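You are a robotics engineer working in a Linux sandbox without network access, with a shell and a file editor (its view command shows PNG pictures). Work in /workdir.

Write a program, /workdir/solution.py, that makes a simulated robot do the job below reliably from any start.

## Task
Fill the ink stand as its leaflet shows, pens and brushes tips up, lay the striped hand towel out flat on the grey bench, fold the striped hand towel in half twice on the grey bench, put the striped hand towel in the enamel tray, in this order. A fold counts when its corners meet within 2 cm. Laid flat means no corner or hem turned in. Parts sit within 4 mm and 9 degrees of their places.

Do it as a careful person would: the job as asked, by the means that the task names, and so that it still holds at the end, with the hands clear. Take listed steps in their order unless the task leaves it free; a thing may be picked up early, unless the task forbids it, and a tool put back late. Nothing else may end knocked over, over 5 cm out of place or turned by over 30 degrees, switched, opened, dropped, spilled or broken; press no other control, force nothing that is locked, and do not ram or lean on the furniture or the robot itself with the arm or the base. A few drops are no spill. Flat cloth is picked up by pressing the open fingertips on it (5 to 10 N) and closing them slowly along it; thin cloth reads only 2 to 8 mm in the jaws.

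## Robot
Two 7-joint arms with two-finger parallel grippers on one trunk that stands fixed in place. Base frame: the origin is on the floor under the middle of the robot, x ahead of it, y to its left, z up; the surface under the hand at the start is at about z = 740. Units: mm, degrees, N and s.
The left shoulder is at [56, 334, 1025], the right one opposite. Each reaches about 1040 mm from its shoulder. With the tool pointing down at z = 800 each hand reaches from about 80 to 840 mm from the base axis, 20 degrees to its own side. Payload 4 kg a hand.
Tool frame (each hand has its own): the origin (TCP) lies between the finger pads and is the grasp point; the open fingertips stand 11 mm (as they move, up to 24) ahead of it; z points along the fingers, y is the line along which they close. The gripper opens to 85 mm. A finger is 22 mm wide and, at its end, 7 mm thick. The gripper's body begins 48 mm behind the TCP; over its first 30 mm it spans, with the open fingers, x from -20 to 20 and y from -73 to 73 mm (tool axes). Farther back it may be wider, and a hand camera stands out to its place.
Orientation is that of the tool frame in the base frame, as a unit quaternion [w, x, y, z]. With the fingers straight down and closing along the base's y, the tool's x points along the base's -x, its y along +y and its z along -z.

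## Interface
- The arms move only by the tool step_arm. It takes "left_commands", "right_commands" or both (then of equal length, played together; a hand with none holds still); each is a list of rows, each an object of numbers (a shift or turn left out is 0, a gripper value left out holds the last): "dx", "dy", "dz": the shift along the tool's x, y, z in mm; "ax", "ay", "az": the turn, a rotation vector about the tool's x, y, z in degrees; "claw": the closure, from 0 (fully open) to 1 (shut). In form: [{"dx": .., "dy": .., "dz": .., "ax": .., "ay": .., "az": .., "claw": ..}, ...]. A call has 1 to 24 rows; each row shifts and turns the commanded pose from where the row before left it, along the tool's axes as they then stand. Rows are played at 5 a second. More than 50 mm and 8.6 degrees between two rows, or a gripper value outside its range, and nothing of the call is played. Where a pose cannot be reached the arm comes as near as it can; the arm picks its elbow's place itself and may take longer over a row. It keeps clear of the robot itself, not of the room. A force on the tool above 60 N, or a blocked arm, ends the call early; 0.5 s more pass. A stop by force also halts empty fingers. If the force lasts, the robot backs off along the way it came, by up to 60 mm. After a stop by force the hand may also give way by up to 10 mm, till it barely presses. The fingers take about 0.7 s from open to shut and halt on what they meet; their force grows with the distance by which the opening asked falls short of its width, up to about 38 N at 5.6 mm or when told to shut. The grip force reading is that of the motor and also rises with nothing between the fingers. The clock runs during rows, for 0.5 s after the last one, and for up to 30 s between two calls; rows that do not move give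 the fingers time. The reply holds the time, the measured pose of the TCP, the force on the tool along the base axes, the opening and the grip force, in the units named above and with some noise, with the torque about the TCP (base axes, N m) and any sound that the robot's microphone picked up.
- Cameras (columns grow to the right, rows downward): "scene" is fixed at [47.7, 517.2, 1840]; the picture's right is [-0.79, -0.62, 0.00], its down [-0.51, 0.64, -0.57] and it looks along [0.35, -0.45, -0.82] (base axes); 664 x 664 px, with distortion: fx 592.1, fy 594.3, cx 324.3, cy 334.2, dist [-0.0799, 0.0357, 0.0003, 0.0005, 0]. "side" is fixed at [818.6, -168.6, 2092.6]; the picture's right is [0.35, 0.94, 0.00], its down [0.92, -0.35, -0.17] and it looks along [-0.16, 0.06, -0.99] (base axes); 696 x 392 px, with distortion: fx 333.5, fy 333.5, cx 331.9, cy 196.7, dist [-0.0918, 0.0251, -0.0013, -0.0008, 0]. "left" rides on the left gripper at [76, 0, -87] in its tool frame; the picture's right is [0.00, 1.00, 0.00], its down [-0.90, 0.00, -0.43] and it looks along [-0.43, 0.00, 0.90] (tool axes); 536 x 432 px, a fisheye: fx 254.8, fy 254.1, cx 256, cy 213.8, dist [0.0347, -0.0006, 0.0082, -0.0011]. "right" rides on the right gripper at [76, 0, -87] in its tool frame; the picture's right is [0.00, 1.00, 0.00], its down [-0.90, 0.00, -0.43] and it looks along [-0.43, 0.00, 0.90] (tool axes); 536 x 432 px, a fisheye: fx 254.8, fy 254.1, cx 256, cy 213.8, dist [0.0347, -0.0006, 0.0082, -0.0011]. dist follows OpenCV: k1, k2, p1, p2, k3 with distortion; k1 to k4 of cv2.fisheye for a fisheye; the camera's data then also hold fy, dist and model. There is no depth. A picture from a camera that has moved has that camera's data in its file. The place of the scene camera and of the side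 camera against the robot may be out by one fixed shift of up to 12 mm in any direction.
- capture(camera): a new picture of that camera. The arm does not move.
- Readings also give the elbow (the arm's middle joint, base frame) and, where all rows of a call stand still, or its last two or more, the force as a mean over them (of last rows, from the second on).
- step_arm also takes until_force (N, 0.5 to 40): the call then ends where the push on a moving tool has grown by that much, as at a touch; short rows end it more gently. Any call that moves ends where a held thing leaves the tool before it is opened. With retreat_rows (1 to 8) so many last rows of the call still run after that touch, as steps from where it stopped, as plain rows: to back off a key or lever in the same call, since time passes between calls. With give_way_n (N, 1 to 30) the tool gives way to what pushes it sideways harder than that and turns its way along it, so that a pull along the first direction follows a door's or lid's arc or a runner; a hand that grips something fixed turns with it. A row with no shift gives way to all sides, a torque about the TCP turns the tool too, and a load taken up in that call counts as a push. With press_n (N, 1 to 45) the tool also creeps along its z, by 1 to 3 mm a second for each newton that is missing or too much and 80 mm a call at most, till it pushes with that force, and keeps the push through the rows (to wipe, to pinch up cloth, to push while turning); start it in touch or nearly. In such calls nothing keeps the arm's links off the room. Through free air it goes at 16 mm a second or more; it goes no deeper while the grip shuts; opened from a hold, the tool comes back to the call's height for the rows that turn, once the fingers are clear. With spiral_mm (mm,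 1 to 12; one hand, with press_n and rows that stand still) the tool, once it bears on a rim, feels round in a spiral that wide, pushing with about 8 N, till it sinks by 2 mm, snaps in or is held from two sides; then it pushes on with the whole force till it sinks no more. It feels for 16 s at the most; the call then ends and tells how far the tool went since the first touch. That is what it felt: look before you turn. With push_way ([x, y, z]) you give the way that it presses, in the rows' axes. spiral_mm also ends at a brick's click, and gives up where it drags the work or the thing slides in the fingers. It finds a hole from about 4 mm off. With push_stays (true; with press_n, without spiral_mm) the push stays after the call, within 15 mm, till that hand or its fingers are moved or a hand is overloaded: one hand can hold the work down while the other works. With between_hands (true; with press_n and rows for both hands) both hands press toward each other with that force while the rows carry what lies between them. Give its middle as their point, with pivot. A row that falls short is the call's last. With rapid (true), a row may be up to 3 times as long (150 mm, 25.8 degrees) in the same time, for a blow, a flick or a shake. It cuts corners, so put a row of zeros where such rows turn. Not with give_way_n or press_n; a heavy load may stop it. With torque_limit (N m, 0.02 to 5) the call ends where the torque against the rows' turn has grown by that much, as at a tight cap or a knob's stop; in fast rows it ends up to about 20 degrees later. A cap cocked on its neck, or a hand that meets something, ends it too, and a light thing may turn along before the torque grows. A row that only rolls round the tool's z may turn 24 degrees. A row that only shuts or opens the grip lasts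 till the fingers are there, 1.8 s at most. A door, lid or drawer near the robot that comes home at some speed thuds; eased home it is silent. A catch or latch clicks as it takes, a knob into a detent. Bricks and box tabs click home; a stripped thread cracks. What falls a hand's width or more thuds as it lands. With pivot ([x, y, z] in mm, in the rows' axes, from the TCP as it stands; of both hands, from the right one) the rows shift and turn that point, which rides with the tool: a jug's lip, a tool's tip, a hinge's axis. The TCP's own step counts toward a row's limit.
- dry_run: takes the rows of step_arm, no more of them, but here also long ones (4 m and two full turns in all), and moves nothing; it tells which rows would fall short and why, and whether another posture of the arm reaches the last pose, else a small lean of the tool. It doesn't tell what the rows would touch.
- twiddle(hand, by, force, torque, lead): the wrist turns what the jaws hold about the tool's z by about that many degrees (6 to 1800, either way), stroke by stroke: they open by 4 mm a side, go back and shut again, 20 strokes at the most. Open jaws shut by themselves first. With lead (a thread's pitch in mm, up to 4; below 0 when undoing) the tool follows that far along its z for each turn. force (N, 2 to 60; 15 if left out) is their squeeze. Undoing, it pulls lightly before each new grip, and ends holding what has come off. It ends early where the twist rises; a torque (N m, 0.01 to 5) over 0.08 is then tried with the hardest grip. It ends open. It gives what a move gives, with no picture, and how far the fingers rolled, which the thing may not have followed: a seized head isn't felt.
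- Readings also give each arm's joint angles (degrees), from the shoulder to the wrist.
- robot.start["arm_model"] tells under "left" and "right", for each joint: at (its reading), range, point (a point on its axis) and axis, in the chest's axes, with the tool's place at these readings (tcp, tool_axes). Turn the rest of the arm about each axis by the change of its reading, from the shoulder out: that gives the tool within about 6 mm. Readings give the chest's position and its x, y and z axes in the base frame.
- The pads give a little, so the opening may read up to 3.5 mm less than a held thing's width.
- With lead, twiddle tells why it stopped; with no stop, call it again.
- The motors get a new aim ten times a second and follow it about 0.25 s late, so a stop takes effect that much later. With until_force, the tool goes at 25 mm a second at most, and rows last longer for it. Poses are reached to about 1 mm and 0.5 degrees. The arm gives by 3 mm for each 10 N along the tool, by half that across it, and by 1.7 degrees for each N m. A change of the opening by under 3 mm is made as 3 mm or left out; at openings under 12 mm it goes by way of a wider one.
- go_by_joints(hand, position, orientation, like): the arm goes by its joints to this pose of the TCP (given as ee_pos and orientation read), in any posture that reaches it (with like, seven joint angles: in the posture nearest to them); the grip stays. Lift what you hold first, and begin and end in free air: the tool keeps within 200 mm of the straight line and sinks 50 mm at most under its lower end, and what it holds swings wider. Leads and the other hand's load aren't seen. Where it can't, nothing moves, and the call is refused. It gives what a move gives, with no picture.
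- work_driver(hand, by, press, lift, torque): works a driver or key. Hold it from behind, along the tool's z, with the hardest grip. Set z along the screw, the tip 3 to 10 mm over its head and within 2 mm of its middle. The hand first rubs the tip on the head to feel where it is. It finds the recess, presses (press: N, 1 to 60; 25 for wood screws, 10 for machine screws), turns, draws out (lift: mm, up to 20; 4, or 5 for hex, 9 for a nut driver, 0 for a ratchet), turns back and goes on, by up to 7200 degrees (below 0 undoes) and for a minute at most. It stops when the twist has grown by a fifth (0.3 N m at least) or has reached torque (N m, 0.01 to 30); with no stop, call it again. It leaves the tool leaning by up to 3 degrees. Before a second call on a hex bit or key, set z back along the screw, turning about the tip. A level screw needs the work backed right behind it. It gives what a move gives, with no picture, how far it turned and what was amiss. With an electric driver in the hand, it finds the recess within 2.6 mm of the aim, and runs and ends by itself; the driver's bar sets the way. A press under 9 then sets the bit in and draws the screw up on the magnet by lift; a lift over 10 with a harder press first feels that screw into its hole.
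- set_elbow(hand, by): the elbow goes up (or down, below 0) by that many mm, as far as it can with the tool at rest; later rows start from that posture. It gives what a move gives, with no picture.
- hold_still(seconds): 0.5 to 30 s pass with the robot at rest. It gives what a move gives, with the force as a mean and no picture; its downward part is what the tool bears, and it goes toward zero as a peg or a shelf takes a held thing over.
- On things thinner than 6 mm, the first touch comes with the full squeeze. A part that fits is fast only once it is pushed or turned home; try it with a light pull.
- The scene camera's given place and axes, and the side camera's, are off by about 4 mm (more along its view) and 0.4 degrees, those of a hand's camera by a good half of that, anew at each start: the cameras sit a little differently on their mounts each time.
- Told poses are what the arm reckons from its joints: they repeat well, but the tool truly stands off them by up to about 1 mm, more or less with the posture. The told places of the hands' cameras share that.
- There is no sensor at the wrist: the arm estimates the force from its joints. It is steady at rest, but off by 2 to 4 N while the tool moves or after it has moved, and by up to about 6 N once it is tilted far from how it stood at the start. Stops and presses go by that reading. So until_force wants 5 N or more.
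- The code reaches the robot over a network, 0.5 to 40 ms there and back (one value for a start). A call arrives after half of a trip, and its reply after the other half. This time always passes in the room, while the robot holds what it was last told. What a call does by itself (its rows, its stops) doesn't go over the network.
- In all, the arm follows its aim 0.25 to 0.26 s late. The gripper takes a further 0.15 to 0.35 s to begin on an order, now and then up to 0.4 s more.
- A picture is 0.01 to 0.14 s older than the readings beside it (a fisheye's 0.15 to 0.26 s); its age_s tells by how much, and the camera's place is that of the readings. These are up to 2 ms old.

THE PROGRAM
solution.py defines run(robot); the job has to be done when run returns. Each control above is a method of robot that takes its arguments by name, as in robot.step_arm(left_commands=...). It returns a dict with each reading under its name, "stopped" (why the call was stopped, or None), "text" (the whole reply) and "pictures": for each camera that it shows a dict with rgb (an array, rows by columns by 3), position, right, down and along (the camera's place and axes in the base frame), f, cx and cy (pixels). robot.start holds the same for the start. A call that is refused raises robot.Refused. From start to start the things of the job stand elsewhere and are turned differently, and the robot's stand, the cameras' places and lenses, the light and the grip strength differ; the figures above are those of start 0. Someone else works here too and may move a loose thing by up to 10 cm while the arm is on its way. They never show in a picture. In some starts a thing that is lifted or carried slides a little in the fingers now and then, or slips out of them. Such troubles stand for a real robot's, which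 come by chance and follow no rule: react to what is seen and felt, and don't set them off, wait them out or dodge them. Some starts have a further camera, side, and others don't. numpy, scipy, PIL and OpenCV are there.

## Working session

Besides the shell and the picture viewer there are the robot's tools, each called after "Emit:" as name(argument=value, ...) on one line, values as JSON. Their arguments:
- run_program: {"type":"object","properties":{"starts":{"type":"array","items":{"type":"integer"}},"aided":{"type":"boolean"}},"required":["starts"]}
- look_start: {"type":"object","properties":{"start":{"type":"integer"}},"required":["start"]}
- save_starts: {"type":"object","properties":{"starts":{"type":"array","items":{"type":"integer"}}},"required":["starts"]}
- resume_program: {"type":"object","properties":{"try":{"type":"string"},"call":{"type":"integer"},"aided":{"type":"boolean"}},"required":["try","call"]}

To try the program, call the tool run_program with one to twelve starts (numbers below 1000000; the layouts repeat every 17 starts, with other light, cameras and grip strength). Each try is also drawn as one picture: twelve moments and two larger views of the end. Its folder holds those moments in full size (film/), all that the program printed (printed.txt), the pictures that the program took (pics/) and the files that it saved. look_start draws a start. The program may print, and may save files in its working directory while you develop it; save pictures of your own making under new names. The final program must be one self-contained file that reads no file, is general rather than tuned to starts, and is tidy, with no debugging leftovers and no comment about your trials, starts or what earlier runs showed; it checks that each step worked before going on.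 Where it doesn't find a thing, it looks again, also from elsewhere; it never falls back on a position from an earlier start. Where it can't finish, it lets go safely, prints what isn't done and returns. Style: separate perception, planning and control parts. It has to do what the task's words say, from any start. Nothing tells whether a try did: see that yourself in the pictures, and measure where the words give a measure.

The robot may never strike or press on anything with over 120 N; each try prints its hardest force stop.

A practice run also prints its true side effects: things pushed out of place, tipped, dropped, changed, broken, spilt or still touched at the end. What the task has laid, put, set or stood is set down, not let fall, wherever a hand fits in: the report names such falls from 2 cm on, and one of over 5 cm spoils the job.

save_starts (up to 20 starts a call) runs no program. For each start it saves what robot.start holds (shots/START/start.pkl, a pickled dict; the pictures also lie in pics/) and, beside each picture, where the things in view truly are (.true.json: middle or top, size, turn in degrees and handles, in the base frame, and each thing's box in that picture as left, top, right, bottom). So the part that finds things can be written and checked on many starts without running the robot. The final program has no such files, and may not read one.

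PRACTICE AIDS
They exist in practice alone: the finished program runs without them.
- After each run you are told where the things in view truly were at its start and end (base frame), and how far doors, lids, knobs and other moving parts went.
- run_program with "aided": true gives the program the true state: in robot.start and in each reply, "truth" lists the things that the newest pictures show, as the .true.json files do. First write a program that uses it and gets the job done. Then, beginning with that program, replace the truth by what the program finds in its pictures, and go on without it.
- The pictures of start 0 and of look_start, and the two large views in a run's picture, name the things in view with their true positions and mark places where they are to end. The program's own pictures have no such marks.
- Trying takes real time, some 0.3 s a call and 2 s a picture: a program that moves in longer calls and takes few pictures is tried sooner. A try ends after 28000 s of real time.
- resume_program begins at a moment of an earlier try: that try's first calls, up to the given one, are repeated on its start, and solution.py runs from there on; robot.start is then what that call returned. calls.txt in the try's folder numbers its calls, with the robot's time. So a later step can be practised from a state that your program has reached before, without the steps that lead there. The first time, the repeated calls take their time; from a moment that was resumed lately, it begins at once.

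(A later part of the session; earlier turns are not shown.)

```bash
cd /workdir; ls src; wc -l src/*; cat src/b4_towel.py
```

```text
a_head.py
b1_view.py
b2_things.py
b3_scene.py
b4_towel.py
c0_arm.py
c1_plan.py
c2_towel.py
cam.py
d_hands.py
e1_work.py
e2_stand.py
e3_towel.py
e4_job.py
kin.py
old
x1.py
x10.py
x2.py
x3.py
x4.py
x5.py
x6.py
x7.py
x8.py
x9.py
y1.py
y10.py
y11.py
y12.py
y2.py
y3.py
y4.py
y5.py
y6.py
y7.py
y8.py
y9.py
z_log.py
    102 src/a_head.py
    212 src/b1_view.py
    435 src/b2_things.py
    113 src/b3_scene.py
    290 src/b4_towel.py
    128 src/c0_arm.py
    313 src/c1_plan.py
    302 src/c2_towel.py
     20 src/cam.py
    110 src/d_hands.py
    125 src/e1_work.py
    283 src/e2_stand.py
    459 src/e3_towel.py
     27 src/e4_job.py
     15 src/kin.py
      0 src/old
     36 src/x1.py
     25 src/x10.py
     21 src/x2.py
     30 src/x3.py
     24 src/x4.py
     23 src/x5.py
     25 src/x6.py
     25 src/x7.py
     35 src/x8.py
     27 src/x9.py
     29 src/y1.py
     14 src/y10.py
     27 src/y11.py
     18 src/y12.py
      9 src/y2.py
      6 src/y3.py
     15 src/y4.py
     27 src/y5.py
     10 src/y6.py
     50 src/y7.py
     52 src/y8.py
     24 src/y9.py
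    102 src/z_log.py
   3588 total

# --------------------------------------------------------------------------------------
# Perception: the towel
# --------------------------------------------------------------------------------------

TOWEL_LENGTH, TOWEL_WIDTH = 354.0, 256.0
STRIPE_PERIOD, STRIPE_WIDTH = 44.4, 8.0
CLOTH_Z = BENCH_Z + 1.5
SIDES = ((1, 1), (1, -1), (-1, 1), (-1, -1))


@dataclass
class Corner:
    """A corner of the towel with the ways of its two hems. Stripes run along the short hem; at one end one lies on it."""
    point: np.ndarray
    long: np.ndarray
    short: np.ndarray
    striped: bool
    score: float
    height: float = 0.0
    free: float = 0.0

    def inside(self, along_long, along_short):
        return self.point + self.long * along_long + self.short * along_short


def grid(first, second):
    return np.stack(np.meshgrid(first, second), -1).reshape(-1, 2).astype(float)


class Cloth:
    """The towel as it shows in one view, seen from above at the level where it lies."""

    def __init__(self, view, scene, middle, level=CLOTH_Z, tray=False):
        self.view = view
        self.plan = plan = Plan([view], middle - [240.0, 330.0], middle + [240.0, 330.0], level, 1.0)
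        light, red, blue = np.moveaxis(plan.tones, -1, 0)
        self.stripe = np.clip((blue - red - 0.08) / 0.3, 0.0, 1.0) * (red < 0.0) * (blue + red < 0.2)
        bright = np.minimum((light - 0.06) / 0.14, (red - blue - 0.01) / 0.05)
        cream = np.maximum((red - blue - 0.03) / 0.08, bright) * (red < 0.14) * (blue > -0.17) * (light > -0.7)
        self.cover = np.clip(np.maximum(cream, 2.0 * self.stripe), 0.0, 1.0)
        other = ~plan.seen | (plan.xy[..., 0] < scene.front - 14.0)
        if scene.tray is not None and not tray:
            other |= plan.inside(footprint(scene.tray, TRAY_SIZE + 16.0))
        if scene.stand is not None:
            other |= plan.inside(footprint(scene.stand, STAND_SIZE + 2.0))
        other |= scene.resample(scene.behind, plan)
        cloth = opened(closed((self.cover > 0.5) & ~other, 3), 3)
        pieces = blobs(cloth & grown(cloth & (plan.xy[..., 0] > scene.front + 8.0), 23), 2500)
        self.mask = max(pieces, key=lambda piece: self.stripe[piece].sum(), default=np.zeros_like(other))
        self.mask = ndimage.binary_fill_holes(self.mask)
        self.cover = np.where(shrunk(self.mask, 3), 1.0, self.cover * grown(self.mask, 4)).astype(np.float32)
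        self.hidden = grown(other, 2)
        self.at_edge = plan.area(self.mask & (plan.xy[..., 0] < scene.front + 9.0)) > 200.0

    @property
    def area(self):
        return self.plan.area(self.mask)

    def covered(self, points):
        """The share of these points that the towel covers, of those that are in view."""
        seen = self.plan.values(~self.hidden, points) > 0.5
        return float((self.plan.values(self.mask, points)[seen] > 0.5).sum() / max(1, seen.sum()))

    def stripes(self):
        return opened((self.stripe > 0.6) & self.mask, 1)

    def trail(self, tip, side):
        """How far from a hand at `tip` the stripes run on away from the robot: the least of those strips on its inner side that are in view."""
        ahead, inward = ((self.plan.xy[self.stripes()] - tip) * [1.0, -side]).T
        strips = [middle for middle in (45.0, 90.0, 135.0) if self.plan.values(~self.hidden, tip + [130.0, -side * (middle + 20.0)]) > 0.5]
        return min(ahead[np.abs(inward - middle) < 26.0].max(initial=0.0) for middle in strips or [45.0])

    def reach(self, point, headings):
        """How far the towel runs on from a point: the least for these headings."""
        steps = np.arange(0.0, 160.0, 0.5)
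        return min(steps[self.plan.values(self.cover, point + steps[:, None] * way(angle)) > 0.5].max(initial=0.0) for angle in headings)

    def outline(self):
        contours, _ = cv2.findContours(self.mask.astype(np.uint8), cv2.RETR_EXTERNAL, cv2.CHAIN_APPROX_NONE)
        return self.plan.points(max(contours, key=len)[:, 0]) if contours else np.zeros((0, 2))

    def stripe_heading(self):
        """The way the stripes run, from -90 to 90, and how well they agree on it, from 0 to 1."""
        along_x, along_y = np.gradient(cv2.GaussianBlur(self.stripe.astype(np.float32), (0, 0), 2.0))
        doubled = ((along_x + 1j * along_y) ** 2)[shrunk(self.mask, 8)]
        return wrap(np.degrees(np.angle(doubled.sum())) / 2 + 90.0, 180.0), abs(doubled.sum()) / (abs(doubled).sum() + 1e-9)

    def shear(self, frame):
        """By how many degrees the open towel's stripes stand off square to its long hems."""
        local = frame.local(np.c_[self.outline(), np.zeros(len(self.outline()))])
        hems = [local[(np.abs(local[:, 0] - side * TOWEL_WIDTH / 2) < 15.0) & (np.abs(local[:, 1]) < TOWEL_LENGTH / 2 - 25.0)] for side in (1, -1)]
        slopes = [np.polyfit(hem[:, 1], hem[:, 0], 1)[0] for hem in hems if len(hem) > 200]
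        return float(self.stripe_heading()[0] - frame.yaw + np.degrees(np.mean(slopes))) if slopes else 0.0

    def tips(self):
        """Points a little inside the ends that stick out farthest, and last the middle."""
        core = self.plan.xy[shrunk(self.mask, 13)]
        if len(core) == 0:
            return []
        middle, tips = core.mean(0), []
        ends = [core[np.argmax(core @ way(angle))] for angle in range(0, 360, 15)]
        for end in sorted(ends, key=lambda end: -distance(end, middle)):
            if all(distance(end, tip) > 50.0 for tip in tips):
                tips.append(end)
        return tips + [core[np.linalg.norm(core - middle, axis=1).argmin()]]

    def corner_scores(self, points, longs, shorts, striped):
        """How well bare bench, cloth and stripes lie around each of these would-be corners, from 0 to 1."""
        def mean(image, offsets):
            return self.plan.values(image, points[:, None] + offsets[:, :1] * longs[:, None] + offsets[:, 1:] * shorts[:, None]).mean(1)

        along, across = np.arange(2.0, 31.0, 4.0), np.arange(4.0, 27.0, 5.0)
        first = 0.0 if striped else STRIPE_PERIOD - STRIPE_WIDTH
        bare = 1.0 - np.maximum(self.cover, 0.5 * self.hidden)
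        score = mean(bare, grid(along, [-2.5, -6.0])) * mean(bare, grid([-2.5, -6.0], along))
        score *= mean(self.cover, grid(along, [2.0, 5.0])) * mean(self.cover, grid([2.0, 5.0], along))
        score *= 1.0 - mean(self.stripe, grid(np.arange(13.0 if striped else 4.0, 31.0, 3.0), across))
        return score * (0.35 + 0.65 * mean(self.stripe, grid([first + 2.5, first + 5.5], across)))

    def free_hem(self, corner):
        """How far from a corner its short hem runs along bare bench, with no other layer over it."""
        along = np.arange(6.0, 80.0, 2.0)
        first = 0.0 if corner.striped else STRIPE_PERIOD - STRIPE_WIDTH

        def most(image, offsets):
            return np.max([self.plan.values(image, corner.inside(offset, along[:, None])) for offset in offsets], 0)

        clear = (most(1.0 - self.cover, (-4.0, -8.0, -12.0)) > 0.5) & (most(self.stripe, first + np.arange(-6.0, 15.0, 3.0)) > 0.4)
        return float(along[np.argmin(np.r_[clear[:-1], False])])

    def best_corner(self, point, inward, reach, swing, kinds):
        """The likeliest corner near a point, with its bisector near the heading `inward`."""
        best = None
        for step, turn_step in ((2.0, 5.0), (0.7, 1.7)):
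            steps, angles = np.arange(-reach, reach + 0.1, step), inward + np.arange(-swing, swing + 0.1, turn_step)
            points = np.repeat(point + grid(steps, steps), len(angles), 0)
            angles = np.tile(angles, len(steps) ** 2)
            for striped, sense in kinds:
                longs, shorts = way(angles - 45.0 * sense).T, way(angles + 45.0 * sense).T
                scores = self.corner_scores(points, longs, shorts, striped)
                index = scores.argmax()
                if best is None or scores[index] > best.score:
                    best = Corner(points[index], longs[index], shorts[index], striped, float(scores[index]))
            point, inward, reach, swing, kinds = best.point, heading(best.long + best.short), 1.4, 3.4, [kind_of(best)]
        return best

    def corners(self, least=0.25):
        """The corners that lie free on the bench, the clearest first."""
        outline, found = self.outline(), []
        if len(outline) < 64:
            return found
        before, after = np.roll(outline, 16, 0) - outline, np.roll(outline, -16, 0) - outline
        bend = (before * after).sum(1) / (np.linalg.norm(before, axis=1) * np.linalg.norm(after, axis=1) + 1e-6)
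        convex = self.plan.values(self.mask, outline + (before + after) / 4) > 0.5
        for index in np.flatnonzero((bend > -0.62) & (bend == ndimage.maximum_filter1d(bend, 21, mode="wrap")) & convex):
            inward = heading(unit(before[index]) + unit(after[index]))
            corner = self.best_corner(outline[index] - way(inward), inward, 6.0, 20.0, [(striped, sense) for striped in (True, False) for sense in (1, -1)])
            if corner.score > least and all(distance(corner.point, other.point) > 12.0 for other in found):
                found.append(corner)
        return sorted(found, key=lambda corner: -corner.score)


def kind_of(corner):
    return corner.striped, int(np.sign(wrap(heading(corner.short) - heading(corner.long))))


def seen_twice(first, second, corner):
    """The corner where two views agree on it: one that stands off the bench shows at different places in them."""
    near, far = first.view.camera.point, second.view.camera.point
    best = None
    for height in np.arange(0.0, 56.0, 5.0):
        point = near + (at(corner.point, CLOTH_Z) - near) * (1.0 - height / (near[2] - CLOTH_Z))
        shown = far + (point - far) * (far[2] - CLOTH_Z) / (far[2] - point[2])
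        other = second.best_corner(shown[:2], heading(corner.long + corner.short), 2.0, 5.0, [kind_of(corner)])
        if best is None or other.score > best.score:
            best = other
    rays = np.array([near - at(corner.point, CLOTH_Z), far - at(best.point, CLOTH_Z)])
    slopes = rays[:, :2] / rays[:, 2:]
    height = float(np.clip((best.point - corner.point) @ (slopes[0] - slopes[1]) / (np.sum((slopes[0] - slopes[1]) ** 2) + 1e-4), 0.0, 60.0))
    point = corner.point + slopes[0] * height if height > 15.0 else (corner.point + best.point) / 2
    return Corner(point, corner.long, corner.short, corner.striped, (corner.score + best.score) / 2, height, first.free_hem(corner))


def corner_of(frame, x, y):
    """The corner of an open towel on the side x, y (each 1 or -1) of its frame, which has x along the stripes."""
    point = frame.place([x * TOWEL_WIDTH / 2, y * TOWEL_LENGTH / 2, 0.0])[:2]
    return Corner(point, -y * frame.axes[:2, 1], -x * frame.axes[:2, 0], False, 1.0, 0.0, 78.0)


def rough_frame(cloth):
    """The frame of a towel that lies mostly open, from its stripes and its outline; None if it does not."""
    if cloth.area < 0.45 * TOWEL_LENGTH * TOWEL_WIDTH:
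        return None
    yaw, agreement = cloth.stripe_heading()
    axes = turn_z(yaw)[:2, :2]
    low, high = np.percentile(cloth.plan.xy[cloth.mask] @ axes, (0.3, 99.7), axis=0)
    middle = axes @ [high[0] - TOWEL_WIDTH / 2 if cloth.at_edge else (low[0] + high[0]) / 2, (low[1] + high[1]) / 2]
    inside = grid(np.linspace(-0.48, 0.48, 20) * TOWEL_WIDTH, np.linspace(-0.48, 0.48, 28) * TOWEL_LENGTH)
    return level_frame(middle, BENCH_Z, yaw) if agreement > 0.85 and cloth.covered(middle + inside @ axes.T) > 0.86 else None


def open_frame(cloth, corners):
    """If the towel lies mostly open: its frame, and by their sides those of its corners that lie out."""
    rough, found = rough_frame(cloth), {}
    if rough is None:
        return None, found
    for side in SIDES:
        near = [corner for corner in corners if corner.score > 0.5 and distance(corner.point, corner_of(rough, *side).point) < 24.0]
        if near and angle_between(near[0].long, corner_of(rough, *side).long) < 25.0:
            found[side] = near[0]
    if len(found) < 2:
        return rough, {}
    points, sides = np.array([corner.point for corner in found.values()]), np.array(list(found))

    def misses(guess):
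        placed = guess[:2] + sides * [TOWEL_WIDTH / 2, TOWEL_LENGTH / 2] @ turn_z(guess[2])[:2, :2].T
        return np.r_[(placed - points).ravel(), guess[2] - rough.yaw]

    fit = least_squares(misses, [*rough.point[:2], rough.yaw], loss="soft_l1", f_scale=3.0)
    lengths = np.linalg.norm(fit.fun[:-1].reshape(-1, 2), axis=1)
    return level_frame(fit.x[:2], BENCH_Z, fit.x[2]), {side: corner for (side, corner), length in zip(found.items(), lengths) if length < 10.5}


def lies_flat(cloth, frame, found, curl):
    """Whether all corners lie out, none curled higher than `curl`, and the towel covers its frame up to the rim on all sides."""
    if len(found) < 4 or max(corner.height for corner in found.values()) > curl:
        return False
    along = np.linspace(-1.0, 1.0, 30)
    rims = [grid([side], along) for side in (1, -1)] + [grid(along, [side]) for side in (1, -1)]
    return all(cloth.covered(frame.point[:2] + rim * [TOWEL_WIDTH / 2 - 11.0, TOWEL_LENGTH / 2 - 11.0] @ frame.axes[:2, :2].T) > 0.9 for rim in rims)


@dataclass
class Folded:
    """The outline of the folded towel: a frame with x across its long side, its size, and how much of that it fills."""
    cloth: Cloth
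    frame: Pose
    breadth: float
    depth: float
    filled: float

    @classmethod
    def of(cls, cloth):
        if not cloth.mask.any():
            return None
        middle, angle, breadth, depth = cloth.plan.rectangle(cloth.mask)
        return cls(cloth, level_frame(middle, BENCH_Z, wrap(angle - 90.0, 180.0)), breadth, depth, cloth.area / (breadth * depth))

    def measures(self, size, spare, filled):
        """Whether it has about this breadth and depth: layers that miss each other make it larger and less well filled."""
        excess = np.array([self.breadth, self.depth]) - size
        return bool(((-20.0 < excess) & (excess < spare)).all() and self.filled > filled and abs(self.frame.yaw) < 25.0)


def corner_spread(cloth):
    """About how far the four corners of the twice folded towel, at its near left, lie apart.

    The top layer ends where its hem stripe ends, or where that of the layer below comes out. A layer that is too long hides a short one.
    """
    middle, axes = cloth.plan.xy[cloth.mask].mean(0), turn_z(cloth.stripe_heading()[0])[:2, :2]
    x, y = ((cloth.plan.xy[cloth.mask] - middle) @ axes).T
    left = np.percentile(y[np.abs(x) < 30.0], 99.5)
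    near, far = np.percentile(x[np.abs(y - left + 21.0) < 14.0], (0.3, 99.7))
    pieces = [(cloth.plan.xy[piece] - middle) @ axes for piece in blobs(cloth.stripes(), 12)]
    pieces = [along for along in (piece[piece[:, 1] > left - 26.0, 0] for piece in pieces) if len(along) > 10]
    own = [along.min() for along in pieces if len(along) > 450 and np.ptp(along) > 70.0]
    below = [along.max() for along in pieces if along.min() < near + 12.0 and along.max() < near + 45.0]
    top = own[0] if own else max(below, default=near)
    lengthwise = max(top - near, 2.0 * (far - near - 2.0) - TOWEL_WIDTH)
    return float(np.hypot(lengthwise, np.ptp(y[np.abs(x - near - 33.0) < 12.0]) - TOWEL_LENGTH / 2))


def lies_in_tray(cloth, tray):
    """Whether the stripes show inside the tray alone, on a patch the size of the folded towel, with none fanned out from a lower layer."""
    stripes = cloth.stripes()
    if cloth.plan.area(stripes) < 2.0 * STRIPE_WIDTH * TOWEL_WIDTH / 2:
        return False
    _, _, length, width = cloth.plan.rectangle(stripes)
    outside = stripes & ~cloth.plan.inside(footprint(tray, TRAY_SIZE))
    return bool(cloth.plan.area(outside) < 60.0 and length < 192.0 and width < 145.0 and -18.0 < wrap(length - STRIPE_WIDTH, STRIPE_PERIOD) < 16.0)


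def clear_corners(corners):
    return [corner for corner in corners if corner.score > 0.55 and corner.height < 16.0]


def corner_merit(corner):
    """How sure a pinch there is to take this corner and nothing else."""
    return corner.score + min(corner.free, 50.0) / 100.0wc: src/old: Is a directory
```

```bash
cd /workdir; cat src/e2_stand.py
```

```text
class StandFiller:
    """The first step: every part into its seat, in the leaflet's order."""

    def __init__(self, worker):
        self.worker, self.hands = worker, worker.hands

    @property
    def scene(self):
        return self.worker.scene

    def run(self):
        for attempt in range(4):
            if self.scene.stand is None and attempt:
                self.worker.survey(aside=40.0 * (-1) ** attempt)
            elif towel_in_the_way(self.scene):
                self.move_towel_aside()
        if self.scene.stand is None:
            raise Unfinished("the ink stand was not found")
        self.calibrate()
        self.fill()

    def fill(self):
        """Seat what is not yet in its seat, till a look shows all parts there."""
        for _ in range(3):
            for part in PARTS:
                if part not in self.scene.seated:
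                    self.seat(part)
            if self.check():
                return
        raise Unfinished("not in the ink stand: " + ", ".join(part.name for part in PARTS if part not in self.scene.seated))

    def move_towel_aside(self):
        worker, hands, scene = self.worker, self.hands, self.scene
        relief, (place, along) = Relief(scene), towel_siding(scene)
        for handle in towel_handles(scene):
            facings = [heading(at(handle, 0.0) - shoulder("right")) + turned for turned in (0.0, 45.0, -45.0, 90.0, -90.0)]
            tools = [Pose(at(handle, BENCH_Z + 28.0), tool_axes(facing)) for facing in facings]
            solid = Relief(scene, towel=False)
            tool = max(tools, key=lambda tool: min(4.0, solid.clearance(tool, hand_points(45.0))))
            if not (reachable("right", tool) and worker.travel("right", tool.at_height(BENCH_Z + 115.0), relief, opening=40.0)):
                continue
            hands.move("right", tool.at_height(BENCH_Z + 45.0), until_force=8.0)
            if hands.pose("right").point[2] < BENCH_Z + 56.0 and worker.pinch({"right": tool}, 40.0, {"right": np.zeros(2)}, False):
                high = BENCH_Z + 430.0
                facing = heading(at(place, 0.0) - shoulder("right"))
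                up, over = leaning_pose("right", at(handle, high), tool.yaw), leaning_pose("right", at(place - along * 15.0, high), facing)
                if hands.move("right", up, over, step=25.0) is None:
                    down = at(place - along * 15.0, BENCH_Z + 200.0), at(place + along * 35.0, BENCH_Z + 55.0)
                    hands.move("right", *(leaning_pose("right", point, facing) for point in down), step=25.0)
                break
            hands.move("right", tool.at_height(BENCH_Z + 115.0), opening=40.0)
        hands.stay(["right"], 2, opening=55.0)
        worker.survey()

    def find_stand_in(self, view):
        """Fit the stand in one view, from where it was or else from where its colour shows."""
        rough = find_stand(Plan.around([view], self.scene.stand.point, 260.0, STAND_TOP, 2.0))
        fits = [fit_stand([view], start) for start in (self.scene.stand, rough) if start is not None]
        stand, _, agreeing = max(fits, key=lambda fit: fit[2])
        return stand if agreeing > 0.22 else None

    def look_at_stand(self, load=None):
        """Update the stand's frame from a close look; return that view, or None."""
        for higher in (0.0, 90.0, 40.0):
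            stand = self.scene.stand
            view = self.worker.look_down("right", stand.point, 215.0 + higher, Relief(self.scene), facing=stand.yaw, load=load)
            found = self.find_stand_in(view) if view else None
            if found is not None:
                self.scene.stand = found
                if distance(found.point, stand.point) < 30.0:
                    return view
        return None

    def calibrate(self):
        """Find how the right camera sits on its mount, from views of the empty stand."""
        worker = self.worker
        for _ in range(3):
            first = self.look_at_stand()
            stand, relief = self.scene.stand, Relief(self.scene)
            views = [first] + [worker.look_down("right", stand.place(shift), height, relief, facing=stand.yaw + turned)
                               for shift, height, turned in (((-10, 0, 0), 215.0, 90.0), ((-20, 0, 0), 300.0, 0.0), ((-15, -20, 0), 230.0, -75.0))]
            stand, error, agreeing = fit_stand([view for view in views if view is not None], stand, calibrate=True)
            note("calibrate", stand, error, agreeing)
            if agreeing > 0.3:
                self.scene.stand, worker.mount_error["right"] = stand, error
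                return

    def examine(self, part, spot):
        """The frame of a part near `spot`, from two close looks; None if it does not show there."""
        worker, relief = self.worker, Relief(self.scene)
        for _ in range(3):
            hand = "right" if distance(spot, shoulder("right")) < 690.0 else "left"
            options = {"facing": 90.0, "tilts": (25.0, 10.0, 0.0)} if part.shape is PEN and hand == "right" else {}
            first = worker.look_down(hand, spot, 225.0, relief, **options)
            if first is None:
                return None
            spots = loose_spots(part, [first], self.scene, spot - 140.0, spot + 140.0)
            seen = min(spots[:2], key=lambda other: distance(other, spot), default=spot)
            if distance(seen, spot) > 35.0:
                spot = seen
                continue
            beside = Pose(first.tool.point + first.tool.axes[:, 0] * 60.0, first.tool.axes)
            if not (reachable(hand, beside) and relief.clearance(beside, hand_points(85.0)) > 15.0):
                beside = first.tool.shifted(-first.tool.axes[:, 0] * 45.0 + UP * 25.0)
            self.hands.move(hand, beside)
            frame = fit_part(part, [first, worker.look(hand)], seen)
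            note("examine", part, frame)
            if frame is not None:
                self.scene.spots[part] = [frame.place(UP * min(part.shape.height / 2, PEN_SHAFT / 2))[:2]]
                return frame
            if not spots:
                return None
        return None

    def locate(self, part):
        """Look for a part where it was; then survey again, from elsewhere, and under the towel."""
        for attempt in range(4):
            if attempt == 2 and self.scene.towel is not None:
                self.move_towel_aside()
            elif attempt:
                self.worker.survey(aside=(0.0, 45.0, -45.0)[attempt - 1])
            for spot in list(self.scene.spots.get(part, []))[:3]:
                frame = self.examine(part, spot)
                if frame is not None:
                    return frame
        return None

    def seat(self, part):
        """Take a part to its seat. One that lies badly, or is out of the right hand's reach, is first set down anew."""
        for _ in range(9):
            frame = self.locate(part)
            if frame is None:
                return
            scene = self.scene
            if tilt_of(frame) < 8.0 and np.linalg.norm(frame.point - scene.seat_of(part).point) < 7.0:
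                scene.seated.add(part)
                return
            relief = Relief(scene, without=part)
            frame, grip, then = plan_pick(part, frame, scene, relief)
            note("plan", part, grip and grip.hand, then)
            if grip is None:
                self.worker.survey(aside=45.0)
                return
            if not self.pick(grip, frame, relief):
                continue
            if then == "seat" and self.insert(grip):
                scene.seated.add(part)
                return
            self.set_down(grip, lying=then == "lay" or part.shape is PEN)

    def holds(self, grip):
        """Whether the part is between the fingers as it was gripped."""
        width = grip.part.shape.width
        return width - 3.5 < self.hands.opening(grip.hand) < width + 3.5

    def pick(self, grip, frame, relief):
        hands, hand, tool = self.hands, grip.hand, grip.tool_for(frame)
        above = tool.shifted(UP * (25.0 if grip.part.shape is PEN else 42.0))
        if not self.worker.travel(hand, above, relief, opening=grip.opening, then=[tool]):
            return False
        hands.move(hand, tool, until_force=9.0)
        if hands.pose(hand).point[2] < tool.point[2] + 6.0:
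            grip.tool = Pose(frame.local(hands.aim[hand].point), grip.tool.axes)
            hands.stay([hand], 3, opening=0.0)
            if self.holds(grip):
                if grip.part.shape is PEN:
                    view = self.worker.look(hand)
                    grip.end_seen = pen_end(view, grip.part, grip.part_in(view.tool))
                hands.move(hand, tool.shifted(UP * 14.0), step=14.0)
                if self.holds(grip):
                    return True
        hands.stay([hand], 2, opening=grip.opening)
        hands.move(hand, above.shifted(UP * 20.0))
        return False

    def let_go(self, grip):
        """Open a little and leave the part without brushing it."""
        hands, hand = self.hands, grip.hand
        hands.stay([hand], 3, opening=grip.part.shape.width + 13.0)
        tool = hands.aim[hand]
        upright = tilt_of(grip.part_in(tool)) < 45.0
        back = -tool.axes[:, 2] * 48.0 if upright else UP * 45.0
        hands.move(hand, tool.shifted(back), step=16.0)

    def set_down(self, grip, lying):
        """Put the held part on a bare place of the bench, by touch, as it may have slid in the fingers."""
        hands, hand, part = self.hands, grip.hand, grip.part
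        relief, tried = Relief(self.scene, without=part), []
        load = np.vstack([grip.load, grip.load - hands.aim[hand].axes.T @ UP * 15.0])
        for _ in range(4):
            self.scene.spots[part] = [hands.pose(hand).point[:2]]
            if hands.opening(hand) < 2.0:
                return
            frame = resting_place(grip, relief, hands.aim[hand].point, BENCH_Z + part.shape.width / 2, lying, tried)
            if frame is None:
                break
            tool = grip.tool_for(frame)
            tried.append(frame.place(UP * min(part.shape.height, PEN_SHAFT) / 2)[:2])
            if self.worker.travel(hand, tool.shifted(UP * 38.0), relief, load, then=[tool]) and hands.opening(hand) > 2.0:
                self.scene.spots[part] = [tried[-1]]
                break
        hands.move(hand, hands.aim[hand].at_height(BENCH_Z + 5.0), until_force=6.0)
        self.let_go(grip)

    @staticmethod
    def has_slid(grip, view, allowed):
        """Whether a pen sits neither as it was meant to nor as it did when it was gripped; it would then lean and jam in its hole."""
        end = None if grip.end_seen is None else pen_end(view, grip.part, grip.part_in(view.tool))
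        if grip.part.shape is PEN: note("end", grip.part, grip.end_seen, end)
        return end is not None and min(abs(end - grip.end_seen), abs(end - 0.5)) > allowed

    def insert(self, grip):
        """Lower the held part into its seat; tell whether it is in."""
        hands, hand, part = self.hands, grip.hand, grip.part
        view = self.look_at_stand(grip.load)
        if view is None or not self.holds(grip) or self.has_slid(grip, view, 2.5):
            return False
        relief = Relief(self.scene, without=part)
        frame = seating_frame(grip, self.scene, relief, hands.opening(hand))
        if frame is None:
            return False
        seated = grip.tool_for(frame)
        beside = self.scene.stand.axes[:, 1] * (17.0 if part.shape is PEN else 0.0)
        over = seated.shifted(beside + UP * (STAND_TOP - SEAT_Z + 12.0))
        if not (self.worker.travel(hand, over, relief, grip.load, then=[seated]) and self.holds(grip)):
            return False
        if self.lower_pen(grip, frame) if part.shape is PEN else self.lower_bottle(grip, seated):
            self.let_go(grip)
            note("seated", part)
            return True
        hands.move(hand, hands.aim[hand].shifted(UP * 30.0), step=15.0)
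        hands.forget_press([hand])
        return False

    def press_down(self, hand, force, **options):
        self.hands.stay([hand], 3, press_n=force, push_way=(self.hands.aim[hand].axes.T @ -UP).tolist(), **options)

    def lower_bottle(self, grip, seated):
        """One that lands on the rim is eased in by a spiral. One that has slid in the fingers is home higher up."""
        hands, hand = self.hands, grip.hand
        hands.move(hand, seated.shifted(-UP * 5.0), until_force=6.0)
        landed = hands.pose(hand).point[2]
        note("touch", grip.part, landed - seated.point[2])
        if self.holds(grip) and landed > seated.point[2] + 7.0:
            self.press_down(hand, 9.0, spiral_mm=5.0)
            note("spiral", grip.part, hands.pose(hand).point[2] - seated.point[2])
        return hands.pose(hand).point[2] < max(seated.point[2] + 13.0, landed - 13.0)

    def lower_pen(self, grip, frame):
        """Stand the pen beside its hole, so that one picture shows both on one level, then shift it by what that shows."""
        hands, hand, part = self.hands, grip.hand, grip.part
        if hands.move(hand, hands.aim[hand].shifted(-UP * 20.0), until_force=6.0) is None:
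            return False
        note("touch", part, STAND_TOP - grip.part_in(hands.pose(hand)).point[2])
        view = self.worker.look(hand)
        foot, hole = find_foot(view, part, grip.part_in(view.tool).point), find_hole(view, frame.point)
        note("sight", part, foot is not None and foot - grip.part_in(view.tool).point, hole is not None and hole - frame.point, float(find_hole.score))
        if foot is None or hole is None or self.has_slid(grip, view, 5.5):
            return False
        on_rim = Pose(view.tool.point + hole - foot, hands.aim[hand].axes)
        hands.move(hand, hands.aim[hand].shifted(UP * 7.0), on_rim.shifted(UP * 7.0), on_rim.shifted(UP * 4.0), step=9.0)
        note("touch", part, "over")
        hands.move(hand, on_rim.shifted(-UP * 25.0), until_force=6.0)
        note("touch", part, on_rim.point[2] - hands.pose(hand).point[2])
        for short_of, options in ((16.0, {}), (15.0, {"spiral_mm": 4.0})):
            if self.holds(grip) and 1.5 < on_rim.point[2] - hands.pose(hand).point[2] < short_of:
                self.press_down(hand, 10.0, **options)
                note("spiral", part, on_rim.point[2] - hands.pose(hand).point[2])
        return on_rim.point[2] - hands.pose(hand).point[2] > 13.0

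    def check(self):
        """Look at the filled stand from its front; whatever does not show in its seat is no longer counted in."""
        scene = self.scene
        self.look_at_stand()
        view = self.worker.look_down("right", scene.stand.place([-75.0, 0.0, 0.0]), 330.0, Relief(scene), facing=scene.stand.yaw, tilts=(20.0, 10.0, 0.0))
        for part in list(scene.seated):
            if view is not None and not shows_seated(view, scene, part):
                note("not seated", part)
                scene.seated.discard(part)
                scene.spots[part] = [scene.seat_of(part).point[:2]]
        return len(scene.seated) == len(PARTS)
```

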